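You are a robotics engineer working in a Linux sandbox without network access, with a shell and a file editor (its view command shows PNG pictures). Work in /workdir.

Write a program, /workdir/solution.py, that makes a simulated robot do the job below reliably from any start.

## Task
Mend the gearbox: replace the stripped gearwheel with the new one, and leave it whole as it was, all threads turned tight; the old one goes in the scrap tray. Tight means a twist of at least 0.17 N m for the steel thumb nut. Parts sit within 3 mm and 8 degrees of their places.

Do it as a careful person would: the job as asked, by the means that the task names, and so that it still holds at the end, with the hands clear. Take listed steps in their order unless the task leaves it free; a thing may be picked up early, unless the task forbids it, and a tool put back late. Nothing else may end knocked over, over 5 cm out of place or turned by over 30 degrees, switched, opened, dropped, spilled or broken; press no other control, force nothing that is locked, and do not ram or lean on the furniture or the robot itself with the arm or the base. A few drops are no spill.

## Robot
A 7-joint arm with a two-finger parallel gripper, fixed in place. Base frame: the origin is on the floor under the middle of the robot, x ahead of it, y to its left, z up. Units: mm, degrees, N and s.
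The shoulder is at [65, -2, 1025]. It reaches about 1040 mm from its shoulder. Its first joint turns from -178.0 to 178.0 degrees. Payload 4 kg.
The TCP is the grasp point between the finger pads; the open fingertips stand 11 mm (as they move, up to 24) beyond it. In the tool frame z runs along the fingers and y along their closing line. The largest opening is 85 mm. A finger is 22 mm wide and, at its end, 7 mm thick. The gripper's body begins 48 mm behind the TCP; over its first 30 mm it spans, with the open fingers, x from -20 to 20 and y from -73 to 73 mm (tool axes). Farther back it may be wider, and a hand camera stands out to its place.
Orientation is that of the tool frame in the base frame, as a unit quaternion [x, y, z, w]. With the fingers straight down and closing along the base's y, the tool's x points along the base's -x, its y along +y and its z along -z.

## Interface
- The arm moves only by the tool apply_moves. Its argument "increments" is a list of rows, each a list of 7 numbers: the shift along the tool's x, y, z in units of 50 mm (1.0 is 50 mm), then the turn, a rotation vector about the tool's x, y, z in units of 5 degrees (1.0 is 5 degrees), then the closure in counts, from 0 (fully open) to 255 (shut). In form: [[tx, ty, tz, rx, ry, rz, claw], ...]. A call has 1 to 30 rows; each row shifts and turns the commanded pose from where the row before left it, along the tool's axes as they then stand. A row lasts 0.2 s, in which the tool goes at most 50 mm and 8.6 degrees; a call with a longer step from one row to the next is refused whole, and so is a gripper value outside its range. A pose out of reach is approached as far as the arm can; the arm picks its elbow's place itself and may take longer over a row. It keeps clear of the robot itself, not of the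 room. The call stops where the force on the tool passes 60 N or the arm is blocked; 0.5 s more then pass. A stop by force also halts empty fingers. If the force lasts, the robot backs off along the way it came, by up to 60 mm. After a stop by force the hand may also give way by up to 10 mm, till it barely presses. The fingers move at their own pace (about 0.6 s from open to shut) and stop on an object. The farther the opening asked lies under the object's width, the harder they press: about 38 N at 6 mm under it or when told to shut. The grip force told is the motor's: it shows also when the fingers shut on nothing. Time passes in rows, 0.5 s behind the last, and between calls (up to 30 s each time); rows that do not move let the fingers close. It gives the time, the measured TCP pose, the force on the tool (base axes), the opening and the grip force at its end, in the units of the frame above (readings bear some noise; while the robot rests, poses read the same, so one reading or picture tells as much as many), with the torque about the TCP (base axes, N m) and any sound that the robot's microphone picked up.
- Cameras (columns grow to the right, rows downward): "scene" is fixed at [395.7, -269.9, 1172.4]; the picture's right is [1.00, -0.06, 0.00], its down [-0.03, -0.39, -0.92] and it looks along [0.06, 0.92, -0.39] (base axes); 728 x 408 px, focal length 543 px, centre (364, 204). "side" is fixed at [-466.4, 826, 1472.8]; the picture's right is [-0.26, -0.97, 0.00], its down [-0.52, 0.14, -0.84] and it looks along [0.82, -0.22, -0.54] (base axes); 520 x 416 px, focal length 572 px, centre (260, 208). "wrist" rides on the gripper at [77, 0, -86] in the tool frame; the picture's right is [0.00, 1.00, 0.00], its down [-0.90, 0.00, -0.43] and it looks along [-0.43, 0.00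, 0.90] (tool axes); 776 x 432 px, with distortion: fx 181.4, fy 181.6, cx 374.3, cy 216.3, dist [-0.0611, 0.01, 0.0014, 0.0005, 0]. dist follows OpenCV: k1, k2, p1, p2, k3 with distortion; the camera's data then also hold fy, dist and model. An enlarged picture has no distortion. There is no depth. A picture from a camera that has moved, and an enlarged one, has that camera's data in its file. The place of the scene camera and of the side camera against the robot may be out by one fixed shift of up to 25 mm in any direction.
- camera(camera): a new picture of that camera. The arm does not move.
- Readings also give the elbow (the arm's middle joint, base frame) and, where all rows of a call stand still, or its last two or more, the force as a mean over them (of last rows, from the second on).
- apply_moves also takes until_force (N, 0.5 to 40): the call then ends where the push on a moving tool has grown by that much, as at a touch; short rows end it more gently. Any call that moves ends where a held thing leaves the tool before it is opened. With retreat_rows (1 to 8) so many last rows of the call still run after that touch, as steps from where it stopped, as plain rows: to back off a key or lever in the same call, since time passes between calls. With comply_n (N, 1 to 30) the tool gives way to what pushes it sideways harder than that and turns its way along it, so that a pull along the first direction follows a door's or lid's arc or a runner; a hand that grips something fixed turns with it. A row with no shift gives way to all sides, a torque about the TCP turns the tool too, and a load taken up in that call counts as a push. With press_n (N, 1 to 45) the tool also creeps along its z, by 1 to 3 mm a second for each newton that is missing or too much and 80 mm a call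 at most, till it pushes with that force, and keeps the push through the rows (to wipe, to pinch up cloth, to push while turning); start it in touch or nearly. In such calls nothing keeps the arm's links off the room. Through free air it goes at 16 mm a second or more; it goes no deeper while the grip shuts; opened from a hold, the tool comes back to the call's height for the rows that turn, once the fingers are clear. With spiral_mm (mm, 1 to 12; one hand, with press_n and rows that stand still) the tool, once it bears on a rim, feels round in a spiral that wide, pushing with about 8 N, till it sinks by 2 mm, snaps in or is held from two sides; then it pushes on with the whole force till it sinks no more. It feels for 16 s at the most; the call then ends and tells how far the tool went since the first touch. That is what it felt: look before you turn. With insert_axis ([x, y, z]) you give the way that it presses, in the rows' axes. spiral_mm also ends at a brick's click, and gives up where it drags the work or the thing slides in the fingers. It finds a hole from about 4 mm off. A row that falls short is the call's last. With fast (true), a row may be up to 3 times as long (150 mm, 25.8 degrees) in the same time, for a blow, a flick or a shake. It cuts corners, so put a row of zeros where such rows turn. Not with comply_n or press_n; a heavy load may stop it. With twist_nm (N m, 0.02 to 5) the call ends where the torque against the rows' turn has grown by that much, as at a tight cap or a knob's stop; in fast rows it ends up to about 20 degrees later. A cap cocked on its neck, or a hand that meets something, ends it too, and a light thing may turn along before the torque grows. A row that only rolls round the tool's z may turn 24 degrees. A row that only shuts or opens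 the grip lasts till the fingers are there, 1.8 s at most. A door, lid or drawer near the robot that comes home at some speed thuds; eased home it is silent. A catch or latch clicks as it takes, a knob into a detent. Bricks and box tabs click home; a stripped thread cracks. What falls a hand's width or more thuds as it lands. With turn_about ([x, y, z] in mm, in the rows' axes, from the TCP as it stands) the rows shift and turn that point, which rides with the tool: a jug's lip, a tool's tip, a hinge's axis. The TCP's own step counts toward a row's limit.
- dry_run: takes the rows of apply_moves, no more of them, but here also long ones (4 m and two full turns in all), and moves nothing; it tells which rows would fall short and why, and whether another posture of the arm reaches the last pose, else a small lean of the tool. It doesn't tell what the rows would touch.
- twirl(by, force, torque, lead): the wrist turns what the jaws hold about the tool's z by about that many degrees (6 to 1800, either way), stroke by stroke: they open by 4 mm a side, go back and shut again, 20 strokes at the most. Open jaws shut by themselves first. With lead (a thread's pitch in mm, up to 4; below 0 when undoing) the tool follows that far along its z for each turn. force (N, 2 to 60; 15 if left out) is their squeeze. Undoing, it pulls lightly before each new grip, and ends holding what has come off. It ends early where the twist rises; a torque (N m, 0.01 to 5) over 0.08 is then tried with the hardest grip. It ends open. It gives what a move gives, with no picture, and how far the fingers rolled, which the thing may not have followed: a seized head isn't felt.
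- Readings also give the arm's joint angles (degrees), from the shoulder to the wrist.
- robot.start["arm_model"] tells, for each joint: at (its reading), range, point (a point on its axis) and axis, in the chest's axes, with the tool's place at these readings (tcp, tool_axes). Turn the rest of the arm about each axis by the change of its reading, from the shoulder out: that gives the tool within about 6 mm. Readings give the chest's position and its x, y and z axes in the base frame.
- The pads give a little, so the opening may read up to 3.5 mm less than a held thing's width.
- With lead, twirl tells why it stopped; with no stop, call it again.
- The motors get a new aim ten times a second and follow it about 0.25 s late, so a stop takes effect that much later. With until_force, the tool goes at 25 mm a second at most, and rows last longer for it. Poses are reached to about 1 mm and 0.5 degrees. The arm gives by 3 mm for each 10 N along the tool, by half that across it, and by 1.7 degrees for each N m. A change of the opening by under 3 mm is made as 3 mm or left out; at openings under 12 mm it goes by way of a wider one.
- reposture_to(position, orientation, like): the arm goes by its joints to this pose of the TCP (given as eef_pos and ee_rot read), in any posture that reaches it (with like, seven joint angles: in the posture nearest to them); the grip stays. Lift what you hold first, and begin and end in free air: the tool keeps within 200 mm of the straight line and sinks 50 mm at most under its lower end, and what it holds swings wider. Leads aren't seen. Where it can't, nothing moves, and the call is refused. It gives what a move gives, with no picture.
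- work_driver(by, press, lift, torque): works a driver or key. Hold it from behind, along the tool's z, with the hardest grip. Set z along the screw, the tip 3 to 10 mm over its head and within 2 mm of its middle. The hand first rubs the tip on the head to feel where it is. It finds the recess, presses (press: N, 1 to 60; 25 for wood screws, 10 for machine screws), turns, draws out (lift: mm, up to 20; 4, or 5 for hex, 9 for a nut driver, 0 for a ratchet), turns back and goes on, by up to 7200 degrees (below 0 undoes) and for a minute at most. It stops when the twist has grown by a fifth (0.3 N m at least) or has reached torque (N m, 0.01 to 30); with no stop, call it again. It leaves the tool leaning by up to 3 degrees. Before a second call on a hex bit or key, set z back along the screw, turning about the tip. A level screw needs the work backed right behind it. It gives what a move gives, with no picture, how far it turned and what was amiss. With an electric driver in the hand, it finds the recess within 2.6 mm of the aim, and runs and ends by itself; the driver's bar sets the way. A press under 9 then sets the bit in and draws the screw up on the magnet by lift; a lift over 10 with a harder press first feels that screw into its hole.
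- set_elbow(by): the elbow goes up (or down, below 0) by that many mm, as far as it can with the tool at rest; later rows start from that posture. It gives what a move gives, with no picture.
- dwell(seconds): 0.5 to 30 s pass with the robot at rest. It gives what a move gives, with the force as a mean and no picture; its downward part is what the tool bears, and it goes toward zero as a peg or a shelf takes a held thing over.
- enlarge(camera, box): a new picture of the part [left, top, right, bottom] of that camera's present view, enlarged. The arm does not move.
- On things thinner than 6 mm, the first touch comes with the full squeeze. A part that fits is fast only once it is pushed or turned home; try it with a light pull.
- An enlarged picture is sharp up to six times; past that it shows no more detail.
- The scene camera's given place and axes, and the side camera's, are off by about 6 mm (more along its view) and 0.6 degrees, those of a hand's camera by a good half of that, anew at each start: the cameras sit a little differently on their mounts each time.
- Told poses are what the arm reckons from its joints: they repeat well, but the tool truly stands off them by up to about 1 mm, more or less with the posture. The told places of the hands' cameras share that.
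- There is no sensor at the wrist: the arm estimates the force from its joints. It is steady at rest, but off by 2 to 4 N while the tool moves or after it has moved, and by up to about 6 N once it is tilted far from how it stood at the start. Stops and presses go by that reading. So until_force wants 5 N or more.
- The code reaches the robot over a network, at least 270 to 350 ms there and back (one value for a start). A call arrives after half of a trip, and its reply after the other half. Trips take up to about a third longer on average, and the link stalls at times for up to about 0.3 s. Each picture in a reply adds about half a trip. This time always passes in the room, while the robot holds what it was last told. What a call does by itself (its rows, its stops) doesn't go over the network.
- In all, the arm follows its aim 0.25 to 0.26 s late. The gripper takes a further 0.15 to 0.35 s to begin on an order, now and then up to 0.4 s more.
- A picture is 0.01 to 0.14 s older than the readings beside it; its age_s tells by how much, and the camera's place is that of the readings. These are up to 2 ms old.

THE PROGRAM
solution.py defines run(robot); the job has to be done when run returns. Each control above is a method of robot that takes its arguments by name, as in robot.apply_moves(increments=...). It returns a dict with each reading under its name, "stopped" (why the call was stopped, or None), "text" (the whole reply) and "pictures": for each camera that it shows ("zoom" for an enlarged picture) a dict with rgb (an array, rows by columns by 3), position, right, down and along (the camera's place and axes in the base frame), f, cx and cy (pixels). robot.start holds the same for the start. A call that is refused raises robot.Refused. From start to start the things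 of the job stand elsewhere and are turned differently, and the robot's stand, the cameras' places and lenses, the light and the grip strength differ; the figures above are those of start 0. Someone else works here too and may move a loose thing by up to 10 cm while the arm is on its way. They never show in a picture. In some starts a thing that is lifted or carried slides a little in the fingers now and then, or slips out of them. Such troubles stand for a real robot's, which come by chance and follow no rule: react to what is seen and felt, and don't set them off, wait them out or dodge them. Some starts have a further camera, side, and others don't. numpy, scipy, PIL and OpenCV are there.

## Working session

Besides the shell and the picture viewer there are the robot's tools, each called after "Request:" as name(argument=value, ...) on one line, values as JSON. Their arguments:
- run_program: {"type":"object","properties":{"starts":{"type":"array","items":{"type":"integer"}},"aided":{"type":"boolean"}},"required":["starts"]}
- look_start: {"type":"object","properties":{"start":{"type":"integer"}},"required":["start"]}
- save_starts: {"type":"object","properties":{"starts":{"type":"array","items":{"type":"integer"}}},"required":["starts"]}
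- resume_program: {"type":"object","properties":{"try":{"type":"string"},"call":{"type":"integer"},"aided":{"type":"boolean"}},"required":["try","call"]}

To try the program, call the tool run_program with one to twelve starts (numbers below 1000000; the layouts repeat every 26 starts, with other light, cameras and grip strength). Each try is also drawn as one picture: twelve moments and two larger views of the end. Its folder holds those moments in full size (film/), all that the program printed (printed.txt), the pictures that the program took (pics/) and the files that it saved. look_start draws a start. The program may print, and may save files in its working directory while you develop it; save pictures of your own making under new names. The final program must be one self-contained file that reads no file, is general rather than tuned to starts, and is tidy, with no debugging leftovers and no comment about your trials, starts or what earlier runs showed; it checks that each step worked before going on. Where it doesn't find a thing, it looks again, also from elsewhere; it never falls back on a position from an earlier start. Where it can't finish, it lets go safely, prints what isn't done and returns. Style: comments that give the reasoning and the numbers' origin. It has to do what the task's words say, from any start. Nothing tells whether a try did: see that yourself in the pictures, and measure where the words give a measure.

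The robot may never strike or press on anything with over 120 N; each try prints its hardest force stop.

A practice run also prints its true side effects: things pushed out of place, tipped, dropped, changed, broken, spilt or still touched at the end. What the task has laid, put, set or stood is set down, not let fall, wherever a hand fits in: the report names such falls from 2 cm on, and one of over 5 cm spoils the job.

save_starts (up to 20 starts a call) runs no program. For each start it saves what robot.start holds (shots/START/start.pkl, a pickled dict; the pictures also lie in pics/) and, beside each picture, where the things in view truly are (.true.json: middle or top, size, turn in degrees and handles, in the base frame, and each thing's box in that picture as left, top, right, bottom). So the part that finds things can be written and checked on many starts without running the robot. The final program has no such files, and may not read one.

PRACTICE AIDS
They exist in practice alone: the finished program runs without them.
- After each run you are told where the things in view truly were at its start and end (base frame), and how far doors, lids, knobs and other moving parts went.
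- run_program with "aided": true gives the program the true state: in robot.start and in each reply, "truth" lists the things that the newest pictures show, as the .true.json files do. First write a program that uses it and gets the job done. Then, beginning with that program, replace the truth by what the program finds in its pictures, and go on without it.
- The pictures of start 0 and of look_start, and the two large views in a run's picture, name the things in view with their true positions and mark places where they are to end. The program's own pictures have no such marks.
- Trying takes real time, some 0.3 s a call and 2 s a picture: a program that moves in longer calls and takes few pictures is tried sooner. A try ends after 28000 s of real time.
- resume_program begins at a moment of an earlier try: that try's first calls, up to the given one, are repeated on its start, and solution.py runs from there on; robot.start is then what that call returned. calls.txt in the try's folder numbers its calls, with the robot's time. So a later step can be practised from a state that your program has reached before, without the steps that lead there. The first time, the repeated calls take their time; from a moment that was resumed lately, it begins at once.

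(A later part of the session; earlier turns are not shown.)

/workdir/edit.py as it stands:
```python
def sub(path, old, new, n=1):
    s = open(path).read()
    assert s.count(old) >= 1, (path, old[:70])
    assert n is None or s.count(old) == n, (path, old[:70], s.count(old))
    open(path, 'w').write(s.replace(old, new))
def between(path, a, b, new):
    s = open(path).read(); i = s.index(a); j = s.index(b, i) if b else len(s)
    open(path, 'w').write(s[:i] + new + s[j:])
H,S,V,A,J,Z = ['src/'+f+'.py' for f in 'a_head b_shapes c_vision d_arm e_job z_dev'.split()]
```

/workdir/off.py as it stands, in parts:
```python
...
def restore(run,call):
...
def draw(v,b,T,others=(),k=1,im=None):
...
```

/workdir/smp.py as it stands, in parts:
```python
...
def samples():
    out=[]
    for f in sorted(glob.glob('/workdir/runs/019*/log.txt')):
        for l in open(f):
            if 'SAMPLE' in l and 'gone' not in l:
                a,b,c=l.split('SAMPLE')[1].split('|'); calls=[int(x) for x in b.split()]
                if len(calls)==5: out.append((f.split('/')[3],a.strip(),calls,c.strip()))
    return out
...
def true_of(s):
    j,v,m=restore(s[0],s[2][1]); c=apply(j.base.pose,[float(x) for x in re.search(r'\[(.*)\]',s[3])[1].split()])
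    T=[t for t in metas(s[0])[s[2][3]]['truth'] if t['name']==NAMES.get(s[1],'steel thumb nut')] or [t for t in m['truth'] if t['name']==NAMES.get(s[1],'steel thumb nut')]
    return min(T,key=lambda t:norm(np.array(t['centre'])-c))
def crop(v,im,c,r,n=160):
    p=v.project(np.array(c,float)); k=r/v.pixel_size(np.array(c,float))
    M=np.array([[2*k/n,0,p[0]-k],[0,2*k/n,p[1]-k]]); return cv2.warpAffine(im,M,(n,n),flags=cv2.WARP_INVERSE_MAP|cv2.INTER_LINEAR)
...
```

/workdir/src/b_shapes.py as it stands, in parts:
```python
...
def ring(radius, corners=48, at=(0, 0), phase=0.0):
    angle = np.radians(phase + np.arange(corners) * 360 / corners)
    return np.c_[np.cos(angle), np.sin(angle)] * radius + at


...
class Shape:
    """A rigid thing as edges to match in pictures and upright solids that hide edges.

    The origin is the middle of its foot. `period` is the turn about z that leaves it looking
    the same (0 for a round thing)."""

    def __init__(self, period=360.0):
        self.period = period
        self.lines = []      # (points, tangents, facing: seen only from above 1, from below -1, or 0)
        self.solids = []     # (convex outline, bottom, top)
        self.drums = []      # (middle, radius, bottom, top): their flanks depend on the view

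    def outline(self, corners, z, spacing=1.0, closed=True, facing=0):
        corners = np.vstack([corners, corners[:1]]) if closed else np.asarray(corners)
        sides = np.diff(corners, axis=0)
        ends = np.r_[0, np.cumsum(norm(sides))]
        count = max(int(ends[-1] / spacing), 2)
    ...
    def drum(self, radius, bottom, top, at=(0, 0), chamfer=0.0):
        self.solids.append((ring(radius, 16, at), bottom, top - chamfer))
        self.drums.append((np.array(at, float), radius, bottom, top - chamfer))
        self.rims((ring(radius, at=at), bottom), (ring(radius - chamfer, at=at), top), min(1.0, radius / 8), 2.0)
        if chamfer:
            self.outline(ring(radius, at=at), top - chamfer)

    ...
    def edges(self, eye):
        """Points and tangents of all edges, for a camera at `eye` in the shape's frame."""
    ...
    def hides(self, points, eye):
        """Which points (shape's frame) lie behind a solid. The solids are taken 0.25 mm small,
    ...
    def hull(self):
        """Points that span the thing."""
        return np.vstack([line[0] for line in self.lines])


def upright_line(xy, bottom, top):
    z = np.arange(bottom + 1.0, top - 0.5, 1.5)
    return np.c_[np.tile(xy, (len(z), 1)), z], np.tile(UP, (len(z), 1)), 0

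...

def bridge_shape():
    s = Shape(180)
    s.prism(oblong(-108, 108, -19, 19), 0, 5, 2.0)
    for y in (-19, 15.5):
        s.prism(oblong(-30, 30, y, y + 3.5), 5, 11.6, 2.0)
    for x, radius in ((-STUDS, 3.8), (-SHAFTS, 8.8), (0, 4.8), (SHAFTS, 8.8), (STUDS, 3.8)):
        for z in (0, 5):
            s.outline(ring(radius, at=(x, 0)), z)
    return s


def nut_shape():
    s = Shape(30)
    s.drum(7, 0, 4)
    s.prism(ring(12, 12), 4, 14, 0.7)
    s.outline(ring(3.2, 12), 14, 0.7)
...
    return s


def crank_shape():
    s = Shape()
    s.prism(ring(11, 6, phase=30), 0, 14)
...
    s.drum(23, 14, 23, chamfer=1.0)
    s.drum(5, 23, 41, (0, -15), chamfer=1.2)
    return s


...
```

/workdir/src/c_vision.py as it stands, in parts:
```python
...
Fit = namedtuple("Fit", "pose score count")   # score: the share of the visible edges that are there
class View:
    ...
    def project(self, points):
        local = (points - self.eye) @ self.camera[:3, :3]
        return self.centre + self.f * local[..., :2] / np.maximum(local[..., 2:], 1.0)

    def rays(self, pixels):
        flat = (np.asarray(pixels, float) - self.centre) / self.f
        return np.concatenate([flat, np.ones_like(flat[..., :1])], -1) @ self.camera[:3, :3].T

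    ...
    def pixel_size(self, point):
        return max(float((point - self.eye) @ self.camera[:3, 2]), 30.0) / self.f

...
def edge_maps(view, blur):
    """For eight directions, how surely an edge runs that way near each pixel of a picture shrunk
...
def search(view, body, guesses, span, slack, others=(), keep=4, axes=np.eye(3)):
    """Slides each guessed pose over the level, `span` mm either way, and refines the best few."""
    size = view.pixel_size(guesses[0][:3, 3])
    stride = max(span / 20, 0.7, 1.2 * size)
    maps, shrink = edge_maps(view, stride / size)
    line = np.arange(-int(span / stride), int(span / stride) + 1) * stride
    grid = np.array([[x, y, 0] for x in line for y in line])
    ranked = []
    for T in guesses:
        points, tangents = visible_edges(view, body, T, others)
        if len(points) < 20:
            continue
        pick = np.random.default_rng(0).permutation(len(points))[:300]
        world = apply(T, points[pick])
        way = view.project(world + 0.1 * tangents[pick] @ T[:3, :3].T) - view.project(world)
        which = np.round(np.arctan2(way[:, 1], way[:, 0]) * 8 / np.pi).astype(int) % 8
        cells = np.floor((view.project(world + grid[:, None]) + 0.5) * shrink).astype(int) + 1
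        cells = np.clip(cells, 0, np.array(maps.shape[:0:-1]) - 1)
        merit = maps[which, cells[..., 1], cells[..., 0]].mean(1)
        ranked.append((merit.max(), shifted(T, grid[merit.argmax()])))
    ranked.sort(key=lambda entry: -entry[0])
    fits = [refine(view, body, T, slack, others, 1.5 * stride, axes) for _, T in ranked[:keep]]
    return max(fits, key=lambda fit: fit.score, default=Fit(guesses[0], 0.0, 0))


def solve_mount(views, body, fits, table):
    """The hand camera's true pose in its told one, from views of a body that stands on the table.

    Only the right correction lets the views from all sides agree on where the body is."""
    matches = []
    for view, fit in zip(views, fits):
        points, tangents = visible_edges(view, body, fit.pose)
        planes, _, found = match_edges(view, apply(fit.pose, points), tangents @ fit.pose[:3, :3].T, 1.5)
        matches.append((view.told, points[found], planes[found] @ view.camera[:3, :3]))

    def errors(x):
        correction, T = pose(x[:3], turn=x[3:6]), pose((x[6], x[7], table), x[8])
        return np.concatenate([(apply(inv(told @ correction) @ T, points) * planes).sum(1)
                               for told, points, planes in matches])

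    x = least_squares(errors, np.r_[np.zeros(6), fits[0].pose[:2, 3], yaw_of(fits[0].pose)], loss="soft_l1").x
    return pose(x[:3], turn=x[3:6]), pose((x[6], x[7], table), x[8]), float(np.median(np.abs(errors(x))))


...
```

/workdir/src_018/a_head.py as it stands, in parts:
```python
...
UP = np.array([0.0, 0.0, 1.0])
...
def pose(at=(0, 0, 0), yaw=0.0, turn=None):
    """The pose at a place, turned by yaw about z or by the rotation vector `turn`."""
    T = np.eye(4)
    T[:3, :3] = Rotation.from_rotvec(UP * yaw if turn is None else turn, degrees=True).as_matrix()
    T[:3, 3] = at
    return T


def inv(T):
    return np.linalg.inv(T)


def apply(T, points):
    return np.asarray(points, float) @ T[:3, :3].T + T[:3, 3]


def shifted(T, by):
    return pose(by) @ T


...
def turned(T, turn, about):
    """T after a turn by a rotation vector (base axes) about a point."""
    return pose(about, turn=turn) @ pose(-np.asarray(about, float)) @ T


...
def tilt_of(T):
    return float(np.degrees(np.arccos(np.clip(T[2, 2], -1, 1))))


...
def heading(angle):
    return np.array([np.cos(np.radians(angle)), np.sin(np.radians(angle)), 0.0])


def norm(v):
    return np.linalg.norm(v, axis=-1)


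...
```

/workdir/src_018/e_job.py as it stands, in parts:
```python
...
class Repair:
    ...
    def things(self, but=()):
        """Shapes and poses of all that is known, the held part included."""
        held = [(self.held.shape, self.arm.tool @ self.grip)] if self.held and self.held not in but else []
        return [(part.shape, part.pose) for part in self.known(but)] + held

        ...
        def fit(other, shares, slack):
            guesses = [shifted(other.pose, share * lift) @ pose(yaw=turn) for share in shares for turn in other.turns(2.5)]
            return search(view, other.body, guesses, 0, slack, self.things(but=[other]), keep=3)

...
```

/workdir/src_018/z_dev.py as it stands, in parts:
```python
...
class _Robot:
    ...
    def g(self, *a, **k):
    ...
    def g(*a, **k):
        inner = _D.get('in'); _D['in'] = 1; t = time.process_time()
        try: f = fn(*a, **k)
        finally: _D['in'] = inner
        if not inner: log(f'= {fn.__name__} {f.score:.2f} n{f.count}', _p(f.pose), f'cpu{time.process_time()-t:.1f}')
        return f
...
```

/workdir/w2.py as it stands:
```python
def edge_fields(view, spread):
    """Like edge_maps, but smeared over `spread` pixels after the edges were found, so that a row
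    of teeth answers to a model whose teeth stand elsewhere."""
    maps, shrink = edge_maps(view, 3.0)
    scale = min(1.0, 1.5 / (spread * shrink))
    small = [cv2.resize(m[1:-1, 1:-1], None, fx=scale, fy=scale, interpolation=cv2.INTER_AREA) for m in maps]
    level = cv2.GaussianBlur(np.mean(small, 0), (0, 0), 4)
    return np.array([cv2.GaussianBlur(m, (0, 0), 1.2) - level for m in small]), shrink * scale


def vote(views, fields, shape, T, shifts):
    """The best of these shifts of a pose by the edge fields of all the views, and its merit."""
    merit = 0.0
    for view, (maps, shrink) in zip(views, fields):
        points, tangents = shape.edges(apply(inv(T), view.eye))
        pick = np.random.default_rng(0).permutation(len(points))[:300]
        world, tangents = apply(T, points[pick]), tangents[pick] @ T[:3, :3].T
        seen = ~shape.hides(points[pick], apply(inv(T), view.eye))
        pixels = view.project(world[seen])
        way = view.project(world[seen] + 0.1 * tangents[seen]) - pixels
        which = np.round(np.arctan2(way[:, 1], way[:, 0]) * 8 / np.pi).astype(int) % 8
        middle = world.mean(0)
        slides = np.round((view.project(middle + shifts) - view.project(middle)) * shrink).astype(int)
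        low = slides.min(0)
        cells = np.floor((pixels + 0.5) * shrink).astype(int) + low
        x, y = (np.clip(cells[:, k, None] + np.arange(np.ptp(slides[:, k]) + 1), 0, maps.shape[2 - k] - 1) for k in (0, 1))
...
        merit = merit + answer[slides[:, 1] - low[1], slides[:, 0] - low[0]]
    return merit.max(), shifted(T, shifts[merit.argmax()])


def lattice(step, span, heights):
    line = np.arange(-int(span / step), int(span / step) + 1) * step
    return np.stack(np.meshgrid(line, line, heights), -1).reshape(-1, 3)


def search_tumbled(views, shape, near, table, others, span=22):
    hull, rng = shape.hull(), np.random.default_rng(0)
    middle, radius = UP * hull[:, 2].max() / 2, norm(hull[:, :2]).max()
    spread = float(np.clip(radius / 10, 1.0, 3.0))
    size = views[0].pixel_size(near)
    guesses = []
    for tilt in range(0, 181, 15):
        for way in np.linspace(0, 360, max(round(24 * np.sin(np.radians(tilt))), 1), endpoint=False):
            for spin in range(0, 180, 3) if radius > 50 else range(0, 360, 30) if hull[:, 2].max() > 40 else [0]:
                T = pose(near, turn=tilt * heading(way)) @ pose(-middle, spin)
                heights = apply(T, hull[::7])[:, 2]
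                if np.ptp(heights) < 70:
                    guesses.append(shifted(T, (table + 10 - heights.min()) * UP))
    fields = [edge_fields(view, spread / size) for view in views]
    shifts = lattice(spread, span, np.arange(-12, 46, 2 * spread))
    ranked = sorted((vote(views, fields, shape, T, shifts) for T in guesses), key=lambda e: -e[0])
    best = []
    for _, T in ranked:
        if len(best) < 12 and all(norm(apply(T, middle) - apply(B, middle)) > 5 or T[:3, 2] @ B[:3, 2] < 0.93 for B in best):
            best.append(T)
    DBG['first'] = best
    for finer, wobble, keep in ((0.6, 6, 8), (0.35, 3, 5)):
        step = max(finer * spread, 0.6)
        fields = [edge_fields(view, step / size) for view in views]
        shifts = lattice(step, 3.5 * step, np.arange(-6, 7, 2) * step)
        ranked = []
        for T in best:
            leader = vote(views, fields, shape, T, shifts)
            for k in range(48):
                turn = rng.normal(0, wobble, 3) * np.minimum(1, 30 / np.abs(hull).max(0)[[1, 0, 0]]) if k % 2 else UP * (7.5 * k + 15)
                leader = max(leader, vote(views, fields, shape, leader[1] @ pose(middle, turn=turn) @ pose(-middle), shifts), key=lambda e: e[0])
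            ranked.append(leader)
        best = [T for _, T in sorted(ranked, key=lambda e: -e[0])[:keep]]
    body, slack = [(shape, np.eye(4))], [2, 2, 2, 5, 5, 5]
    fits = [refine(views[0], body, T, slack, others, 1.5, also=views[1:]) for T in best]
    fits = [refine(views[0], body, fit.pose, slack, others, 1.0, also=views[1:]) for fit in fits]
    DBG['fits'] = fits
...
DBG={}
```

View /workdir/pics/m.png

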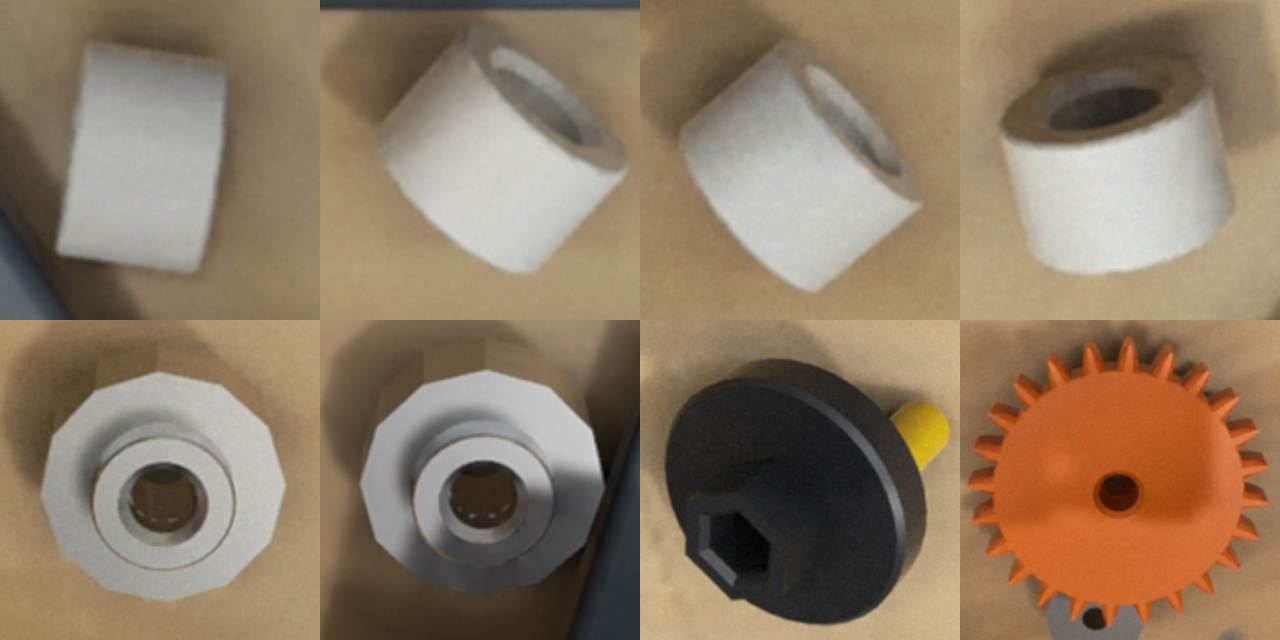

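```bash
cd /workdir && python3 - <<'EOF'
exec(open('edit.py').read())
sub(S, 's.outline(ring(4.5), 0, 0.7)', 's.outline(ring(4.3), 0, 0.7)')
sub(S, '''    s.outline(ring(6.2, 6, phase=30), 0)
''', '''    s.outline(ring(7.2, 6, phase=30), 0)
''')
W='w2.py'
sub(W, '''        answer = maps[which[:, None, None], y[:, :, None], x[:, None]].sum(0) / np.sqrt(len(pixels))
''', '''        crowding = np.unique(cells // 3 @ [8, 8000] + which // 2, return_counts=True)[1]
        answer = maps[which[:, None, None], y[:, :, None], x[:, None]].sum(0) / norm(crowding)
''')
sub(W, 'range(0, 180, 3) if radius > 50 else [0]', 'range(0, 180, 3) if radius > 50 else range(0, 360, 30) if hull[:, 2].max() > 40 else [0]')
sub(W, '''    return max(fits, key=lambda fit: fit.score)
''', '''    return max(fits, key=lambda fit: fit.count * (fit.score - 0.4) - 1e4 * (apply(fit.pose, hull)[:, 2].min() < table - 2.5))
''')
EOF
time timeout 570 python3 t8.py
```

```text
0 thu t180 r[0] 0.89(0.00) d1.0 e-0 8s | 1 thu t0 r[0] 0.85(0.00) d1.4 e1 9s | 2 spa t0 r[] 0.67(0.00) d2.1 e0 7s
3 out t18 r[0] 0.64(0.31) d1.0 e1 6s | 4!! str t176 r[8] 0.64(0.64) d3.8 e-1 7s | 5 new t159 r[0] 0.68(0.44) d0.9 e0 7s
6 thu t180 r[] 0.93(0.00) d0.8 e-0 8s | 7 thu t0 r[0] 0.92(0.00) d1.4 e1 8s | 8 bri t7 r[0] 0.87(0.00) d1.2 e-1 18s
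9!! spa t90 r[] 0.39(0.39) d33.4 e84 7s | 10 out t14 r[0] 0.85(0.72) d0.6 e-0 6s | 11 spa t0 r[0] 0.74(0.00) d1.5 e0 7s
12 out t0 r[4] 0.80(0.34) d1.5 e0 6s | 13!! str t0 r[] 0.36(0.36) d45.1 e105 6s | 14 new t16 r[0] 0.72(0.55) d1.1 e-0 7s
15!! cra t150 r[0] 0.52(0.52) d5.3 e-120 21s | 16 cra t150 r[0] 0.67(0.61) d1.4 e1 22s | 17 bri t20 r[1] 0.82(0.00) d1.1 e-1 17s
18 out t20 r[3] 0.79(0.21) d1.1 e-1 6s | 19!! str t26 r[7] 0.73(0.30) d2.6 e0 8s | 20 new t48 r[3] 0.69(0.33) d1.0 e0 7s
21 cra t44 r[0] 0.70(0.47) d1.3 e-0 26s | 22 thu t180 r[0] 0.88(0.00) d1.5 e-1 9s | 23 thu t180 r[0] 0.76(0.00) d1.4 e-0 8s
24 bri t16 r[1] 0.90(0.00) d1.8 e0 18s | 25 spa t0 r[0] 0.86(0.00) d1.4 e1 7s | 26 spa t90 r[1] 0.74(0.40) d1.8 e0 7s
27 out t8 r[0] 0.76(0.28) d2.2 e1 6s | 28 str t180 r[] 0.68(0.31) d2.2 e-0 6s | 29 new t8 r[0] 0.82(0.77) d1.3 e-0 12s
30 spa t90 r[0] 0.75(0.58) d2.2 e0 7s | 31 out t0 r[7] 0.86(0.37) d2.1 e0 6s | 32 str t176 r[1] 0.72(0.34) d0.6 e-0 7s
33 new t18 r[0] 0.73(0.63) d2.1 e0 7s | 34 spa t90 r[3] 0.87(0.43) d1.6 e1 7s | 35!! out t10 r[] 0.47(0.47) d61.7 e94 6s
36 str t0 r[11] 0.85(0.37) d2.2 e0 6s | 37 new t39 r[0] 0.64(0.61) d1.0 e0 6s | 38 bri t15 r[2] 0.79(0.00) d1.3 e-0 15s
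39 spa t15 r[0] 0.73(0.00) d1.5 e-0 6s | 40 out t0 r[0] 0.78(0.33) d1.4 e0 5s | 41 str t0 r[0] 0.77(0.00) d0.8 e0 6s
42 new t176 r[0] 0.73(0.00) d0.9 e0 6s | 43 bri t12 r[0] 0.85(0.00) d0.6 e0 15s | 44 spa t90 r[0] 0.77(0.46) d0.3 e1 6s
45 out t10 r[2] 0.79(0.30) d0.7 e0 5s | 46!! str t13 r[5] 0.73(0.73) d3.4 e0 7s | 47 new t61 r[0] 0.63(0.27) d0.9 e-0 8s
7 bad
real	3m45.461s
user	7m22.378s
sys	0m0.892s
```

```bash
cd /workdir && python3 - <<'EOF'
exec(open('edit.py').read())
W='w2.py'
sub(W,'edge_maps(view, 3.0)',"edge_maps(view, P['blur'])\n    if P['rect']: maps = np.maximum(maps, 0)")
sub(W,'level = cv2.GaussianBlur(np.mean(small, 0), (0, 0), 4)',"level = cv2.GaussianBlur(np.mean(small, 0), (0, 0), P['lev'])")
sub(W,'[cv2.GaussianBlur(m, (0, 0), 1.2) - level for m in small]',"[np.minimum(cv2.GaussianBlur(m, (0, 0), P['g']) - (cv2.GaussianBlur(m, (0, 0), P['lev']) if P['own'] else level), P['cap']) for m in small]")
sub(W,'/ norm(crowding)',"/ norm(crowding) * len(pixels) ** P['pow']")
sub(W,"    DBG['first'] = best\n","    DBG['first'] = best\n    if P.get('stop'): return\n")
sub(W,"len(best) < 12","len(best) < P['n']")
open(W,'a').write("P=dict(blur=3,rect=0,lev=4,own=0,cap=9,pow=0,g=1.2,n=12)\n")
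EOF
cat > t9.py <<'EOF'
import os; os.environ['OMP_NUM_THREADS']='1'; os.environ['OPENBLAS_NUM_THREADS']='1'
exec(open('/workdir/smp.py').read()); exec(open('/workdir/w2.py').read()); cv2.setNumThreads(1)
S=samples(); P0=dict(P,stop=1,n=30); VAR=[eval(f'dict({a})') for a in sys.argv[1:]]
IDS=[2,4,6,9,11,12,13,18,19,20,23,26,28,31,34,35,36,45,46,47]
def one(i):
    s=S[i]; t=true_of(s); R_=[restore(s[0],c) for c in s[2][2:]]; j=R_[0][0]; views=[r[1] for r in R_]
    p=[p for p in j.parts if p.name==s[1]][0]; c=np.array(t['centre']); mid=UP*p.hull[:,2].max()/2; o=[]
    near=np.r_[c[:2]+np.random.default_rng(i).normal(0,6,2),j.table+15]
    def err(T): 
        e=tilt_of(T)-t['tilt']
        if p is j.spacer: e=min(e,180-tilt_of(T)-t['tilt'],key=abs)
        return norm(apply(T,mid)-c), e
    for v in VAR:
        P.update(P0); P.update(v); search_tumbled(views,p.shape,near,j.table,j.things(but=[p]))
        o.append(([k for k,T in enumerate(DBG['first']) if err(T)[0]<9 and abs(err(T)[1])<17]+[99])[0])
    return o
from multiprocessing import Pool
R_=np.array(Pool(2).map(one,IDS,1)).T
print(' '.join(f'{i:2d}' for i in IDS))
for v,r in zip(VAR,R_): print(' '.join(f'{i:2d}' for i in r), f'{np.log1p(r).mean():.2f}', v)
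EOF
time timeout 570 python3 t9.py "" "rect=1" "rect=1,lev=8" "rect=1,own=1" "own=1" "pow=.5" "rect=1,pow=.5" "blur=2" "cap=.04" "rect=1,own=1,pow=.5" "g=.8" "rect=1,own=1,lev=2.5,pow=.5"
```

```text
 2  4  6  9 11 12 13 18 19 20 23 26 28 31 34 35 36 45 46 47
 0  8  0 15  0  4 99  3  7  3  0  0 12  7  3 16 11  2  5  0 1.51 {}
 0  2  0 15  0  2 27  0  6  2  0  0  5  4  2  9  4  0  1  0 1.02 {'rect': 1}
 0  2  0 17  0  2 21  0  4  1  0  0  5  2  2  7  2  0  1  0 0.92 {'rect': 1, 'lev': 8}
 0  0  0 13  0  0  1  0  0  0  0  0  0  0  0  0  0  0  0  0 0.17 {'rect': 1, 'own': 1}
 0  1  0 12  0  0  1  0  0  0  0  0  0  0  0  0  0  0  0  0 0.20 {'own': 1}
 0  8  0 15  0  3 99  1  7  2  0  0 12  5  2 12  7  0  2  0 1.30 {'pow': 0.5}
 0  4  0 15  0  2 23  0  2  1  0  0  6  2  2  4  0  0  0  0 0.81 {'rect': 1, 'pow': 0.5}
 0  6  0 15  0  3 29  1  6  2  0  0  7  4  2 13  5  0  2  0 1.18 {'blur': 2}
 0  0  0  9  0  0  0  0  0  0  0  8  0  0  5  0  0  0  0  0 0.31 {'cap': 0.04}
 0  0  0 13  0  0  0  0  0  0  0  0  0  0  0  0  0  0  0  0 0.13 {'rect': 1, 'own': 1, 'pow': 0.5}
 0  1  0 12  0  3 21  1  4  2  0  0  6  6  1  5  1  0  1  0 0.94 {'g': 0.8}
 0  0  0  6  0  0  0  0  0  0  0  0  0  0  0  0  0  0  0  0 0.10 {'rect': 1, 'own': 1, 'lev': 2.5, 'pow': 0.5}
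real	4m45.425s
user	9m23.365s
sys	0m0.522s
```

```bash
cd /workdir
python3 - <<'EOF'
exec(open('edit.py').read())
sub(V, '''        way = view.project(world + 0.1 * tangents[pick] @ T[:3, :3].T) - view.project(world)
        which = np.round(np.arctan2(way[:, 1], way[:, 0]) * 8 / np.pi).astype(int) % 8
''', '''        which = view.directions(world, tangents[pick] @ T[:3, :3].T)
''')
sub(V, '''    def rays(self, pixels):''', '''    def directions(self, points, tangents):
        """Which of eight ways each edge runs in the picture."""
        way = self.project(points + 0.1 * tangents) - self.project(points)
        return np.round(np.arctan2(way[:, 1], way[:, 0]) * 8 / np.pi).astype(int) % 8

    def rays(self, pixels):''')
sub(V, '''def solve_mount(''', '''def edge_fields(view, spread):
    """Edge maps smeared over `spread` pixels, less their surroundings. Smeared, a row of teeth
    answers to a model whose teeth stand elsewhere."""
    maps, shrink = edge_maps(view, 3.0)
    scale = min(1.0, 1.5 / (spread * shrink))
    small = [cv2.resize(m[1:-1, 1:-1], None, fx=scale, fy=scale, interpolation=cv2.INTER_AREA) for m in maps]
    return np.array([cv2.GaussianBlur(m, (0, 0), 1.2) - cv2.GaussianBlur(m, (0, 0), 2.5) for m in small]), shrink * scale


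def vote(fields, shape, T, shifts):
    """The best of these shifts of a pose, by the edge fields of several views, as (merit, pose)."""
    merit = 0.0
    for view, (maps, shrink) in fields.items():
        eye = apply(inv(T), view.eye)
        points, tangents = shape.edges(eye)
        pick = np.random.default_rng(0).permutation(len(points))[:300]
        pick = pick[~shape.hides(points[pick], eye)]
        world = apply(T, points[pick])
        which = view.directions(world, tangents[pick] @ T[:3, :3].T)
        slides = np.round((view.project(world.mean(0) + shifts) - view.project(world.mean(0))) * shrink).astype(int)
        cells = np.floor((view.project(world) + 0.5) * shrink).astype(int) + slides.min(0)
        slides -= slides.min(0)
        x, y = (np.clip(cells[:, [k]] + np.arange(slides[:, k].max() + 1), 0, maps.shape[2 - k] - 1) for k in (0, 1))
        merit = merit + maps[which[:, None, None], y[:, :, None], x[:, None]].sum(0)[slides[:, 1], slides[:, 0]]
    return merit.max(), shifted(T, shifts[merit.argmax()])


def lattice(step, span, heights=(0,)):
    line = np.arange(-int(span / step), int(span / step) + 1) * step
    return np.stack(np.meshgrid(line, line, heights), -1).reshape(-1, 3)


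def attitudes(shape, floor):
    """Poses, 15 degrees apart, in which a shape lies on a point. No part comes to rest over 70 mm tall."""
    hull = shape.hull()[::7]
    for tilt in range(0, 181, 15):
        for way in np.linspace(0, 360, max(round(24 * np.sin(np.radians(tilt))), 1), endpoint=False):
            for spin in shape.spins:
                T = pose(floor, turn=tilt * heading(way)) @ pose(-shape.middle(), spin)
                heights = apply(T, hull)[:, 2]
                if np.ptp(heights) < 70:
                    yield shifted(T, (floor[2] - heights.min()) * UP)


def search_tumbled(views, shape, floor, others):
    """Looks in several views for a shape that lies any way up, within 22 mm of a point of the bench
    and up to 55 mm over it. The likeliest attitudes are improved by trial in ever finer fields."""
    hull, middle, rng = shape.hull(), shape.middle(), np.random.default_rng(0)
    size, step = views[0].pixel_size(floor), float(np.clip(hull[:, 0].max() / 10, 1, 3))
    fields = {view: edge_fields(view, step / size) for view in views}
    shifts = lattice(step, 22, np.arange(-12, 46, 2 * step))
    ranked = [vote(fields, shape, T, shifts) for T in attitudes(shape, floor + 10 * UP)]
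    leaders = []
    for _, T in sorted(ranked, key=lambda entry: -entry[0]):
        if len(leaders) < 12 and all(norm(apply(T - L, middle)) > 5 or T[:3, 2] @ L[:3, 2] < 0.93 for L in leaders):
            leaders.append(T)
    lever = np.minimum(1, 30 / hull.max(0)[[1, 0, 0]])       # a long thing is turned by less
    for wobble, keep in ((6, 8), (3, 5)):
        step = max(0.6 * step, 0.6)
        fields = {view: edge_fields(view, step / size) for view in views}
        shifts, ranked = step * lattice(1, 3, range(-6, 7, 2)), []
        for T in leaders:
            best = max((vote(fields, shape, T @ pose(yaw=spin), shifts) for spin in np.arange(0, shape.period or 1, 5)),
                       key=lambda entry: entry[0])
            for turn in rng.normal(0, wobble, (30, 3)) * lever:
                trial = vote(fields, shape, best[1] @ turned(np.eye(4), turn, middle), shifts)
                best = max(best, trial, key=lambda entry: entry[0])
            ranked.append(best)
        leaders = [T for _, T in sorted(ranked, key=lambda entry: -entry[0])[:keep]]
    polish = partial(refine, views[0], [(shape, np.eye(4))], slack=[2, 2, 2, 5, 5, 5], others=others, also=views[1:])
    fits = [polish(polish(T, reach=1.5).pose, reach=1.0) for T in leaders]
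    # Turned over, a part may share its outline with the truth, but it explains fewer edges.
    fits = [fit for fit in fits if apply(fit.pose, hull)[:, 2].min() > floor[2] - 2.5]
    return max(fits, key=lambda fit: fit.count * (fit.score - 0.4), default=Fit(None, 0.0, 0))


def solve_mount(''')
sub(V, '''    line = np.arange(-int(span / stride), int(span / stride) + 1) * stride
    grid = np.array([[x, y, 0] for x in line for y in line])
''', '''    grid = lattice(stride, span)
''')
sub(S, '''    the same (0 for a round thing)."""

    def __init__(self, period=360.0):
        self.period = period
''', '''    the same (0 for a round thing); `spins` are the turns that even a rough look tells apart."""

    def __init__(self, period=360.0, spins=(0,)):
        self.period, self.spins = period, spins
''')
sub(S, '''        return np.vstack([line[0] for line in self.lines])

''', '''        return np.vstack([line[0] for line in self.lines])

    def middle(self):
        return UP * max(top for _, _, top in self.solids) / 2

''')
sub(S, '''def bridge_shape():
    s = Shape(180)''', '''def bridge_shape():
    s = Shape(180, range(0, 180, 3))''')
sub(S, '''def crank_shape():
    s = Shape()''', '''def crank_shape():
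    s = Shape(360, range(0, 360, 30))''')
sub(S, '''    s.drum(23, 14, 23, chamfer=1.0)
''', '''    s.outline(ring(22), 14, facing=-1)
    s.drum(23, 15, 23, chamfer=1.0)
''')
EOF
cat > t8.py <<'EOF'
import os; os.environ['OMP_NUM_THREADS']='1'; os.environ['OPENBLAS_NUM_THREADS']='1'
exec(open('/workdir/smp.py').read()); cv2.setNumThreads(1)
S=samples(); FITS=[]; _r=refine
def refine(*a,**k): FITS.append(_r(*a,**k)); return FITS[-1]
def one(i):
    s=S[i]; t=true_of(s); R_=[restore(s[0],c) for c in s[2][2:]]; j=R_[0][0]; views=[r[1] for r in R_]; FITS.clear()
    p=[p for p in j.parts if p.name==s[1]][0]; c=np.array(t['centre']); t0=time.process_time()
    near=np.r_[c[:2]+np.random.default_rng(i).normal(0,6,2),j.table]
    f=search_tumbled(views,p.shape,near,j.things(but=[p])); mid=p.shape.middle()
    def err(T): 
        e=tilt_of(T)-t['tilt']
        if p is j.spacer: e=min(e,180-tilt_of(T)-t['tilt'],key=abs)
        return norm(apply(T,mid)-c), e
    d,e=err(f.pose); ok=d<(4 if p is j.old else 2.6) and abs(e)<4; ev=lambda g:g.count*(g.score-.4)
    w=max([g for g in FITS[1::2] if err(g.pose)[0]>4 or abs(err(g.pose)[1])>8],key=ev,default=Fit(0,0,0))
    cv2.imwrite(f'/tmp/s{i}.png',np.hstack([crop(v,draw(v,p.body,f.pose,j.things(but=[p])),c,max(t['size'])/2+15,230) for v in views]))
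    pickle.dump(f.pose,open(f'/tmp/pose{i}.pkl','wb'))
    return f"{i}{'' if ok else f'!! d{d:.0f} e{e:.0f}'} {s[1][:3]} {f.score:.2f}/{ev(f):.0f}"+(f" ({w.score:.2f}/{ev(w):.0f})" if w.score>.45 else '')
from multiprocessing import Pool
R_=Pool(2).map(one,[int(a) for a in sys.argv[1:]] or range(len(S)),1)
print(' | '.join(R_)); print(sum('!!' in r for r in R_),'bad')
EOF
time timeout 570 python3 t8.py
```

```text
0 thu 0.89/388 | 1 thu 0.85/275 | 2 spa 0.67/82 | 3 out 0.64/356 (0.56/201) | 4 str 0.67/298 | 5 new 0.68/347 | 6 thu 0.93/416 | 7 thu 0.92/303 | 8 bri 0.87/818 | 9!! d1 e-13 spa 0.56/47 (0.56/47) | 10 out 0.84/656 (0.72/396) | 11 spa 0.74/101 | 12 out 0.80/605 | 13 str 0.73/561 | 14 new 0.72/588 | 15 cra 0.51/179 | 16!! d3 e0 cra 0.55/236 (0.56/201) | 17 bri 0.80/727 | 18 out 0.79/565 | 19 str 0.73/555 | 20 new 0.64/402 (0.50/119) | 21 cra 0.67/336 | 22 thu 0.88/407 | 23 thu 0.76/302 | 24 bri 0.86/783 | 25 spa 0.85/148 | 26 spa 0.74/79 (0.66/54) | 27 out 0.76/545 | 28 str 0.68/309 | 29 new 0.82/782 (0.78/459) | 30 spa 0.75/114 (0.61/66) | 31 out 0.86/706 | 32 str 0.72/350 | 33 new 0.73/609 | 34 spa 0.82/105 (0.45/13) | 35 out 0.84/667 (0.56/86) | 36 str 0.85/782 (0.78/417) | 37 new 0.64/426 | 38 bri 0.79/682 | 39 spa 0.72/94 | 40 out 0.78/518 | 41 str 0.77/633 (0.72/343) | 42 new 0.73/407 (0.47/134) | 43 bri 0.85/807 | 44 spa 0.78/117 | 45 out 0.79/587 (0.67/340) | 46 str 0.73/565 (0.71/337) | 47 new 0.64/376
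2 bad
real	3m28.613s
user	6m51.956s
sys	0m0.470s
```

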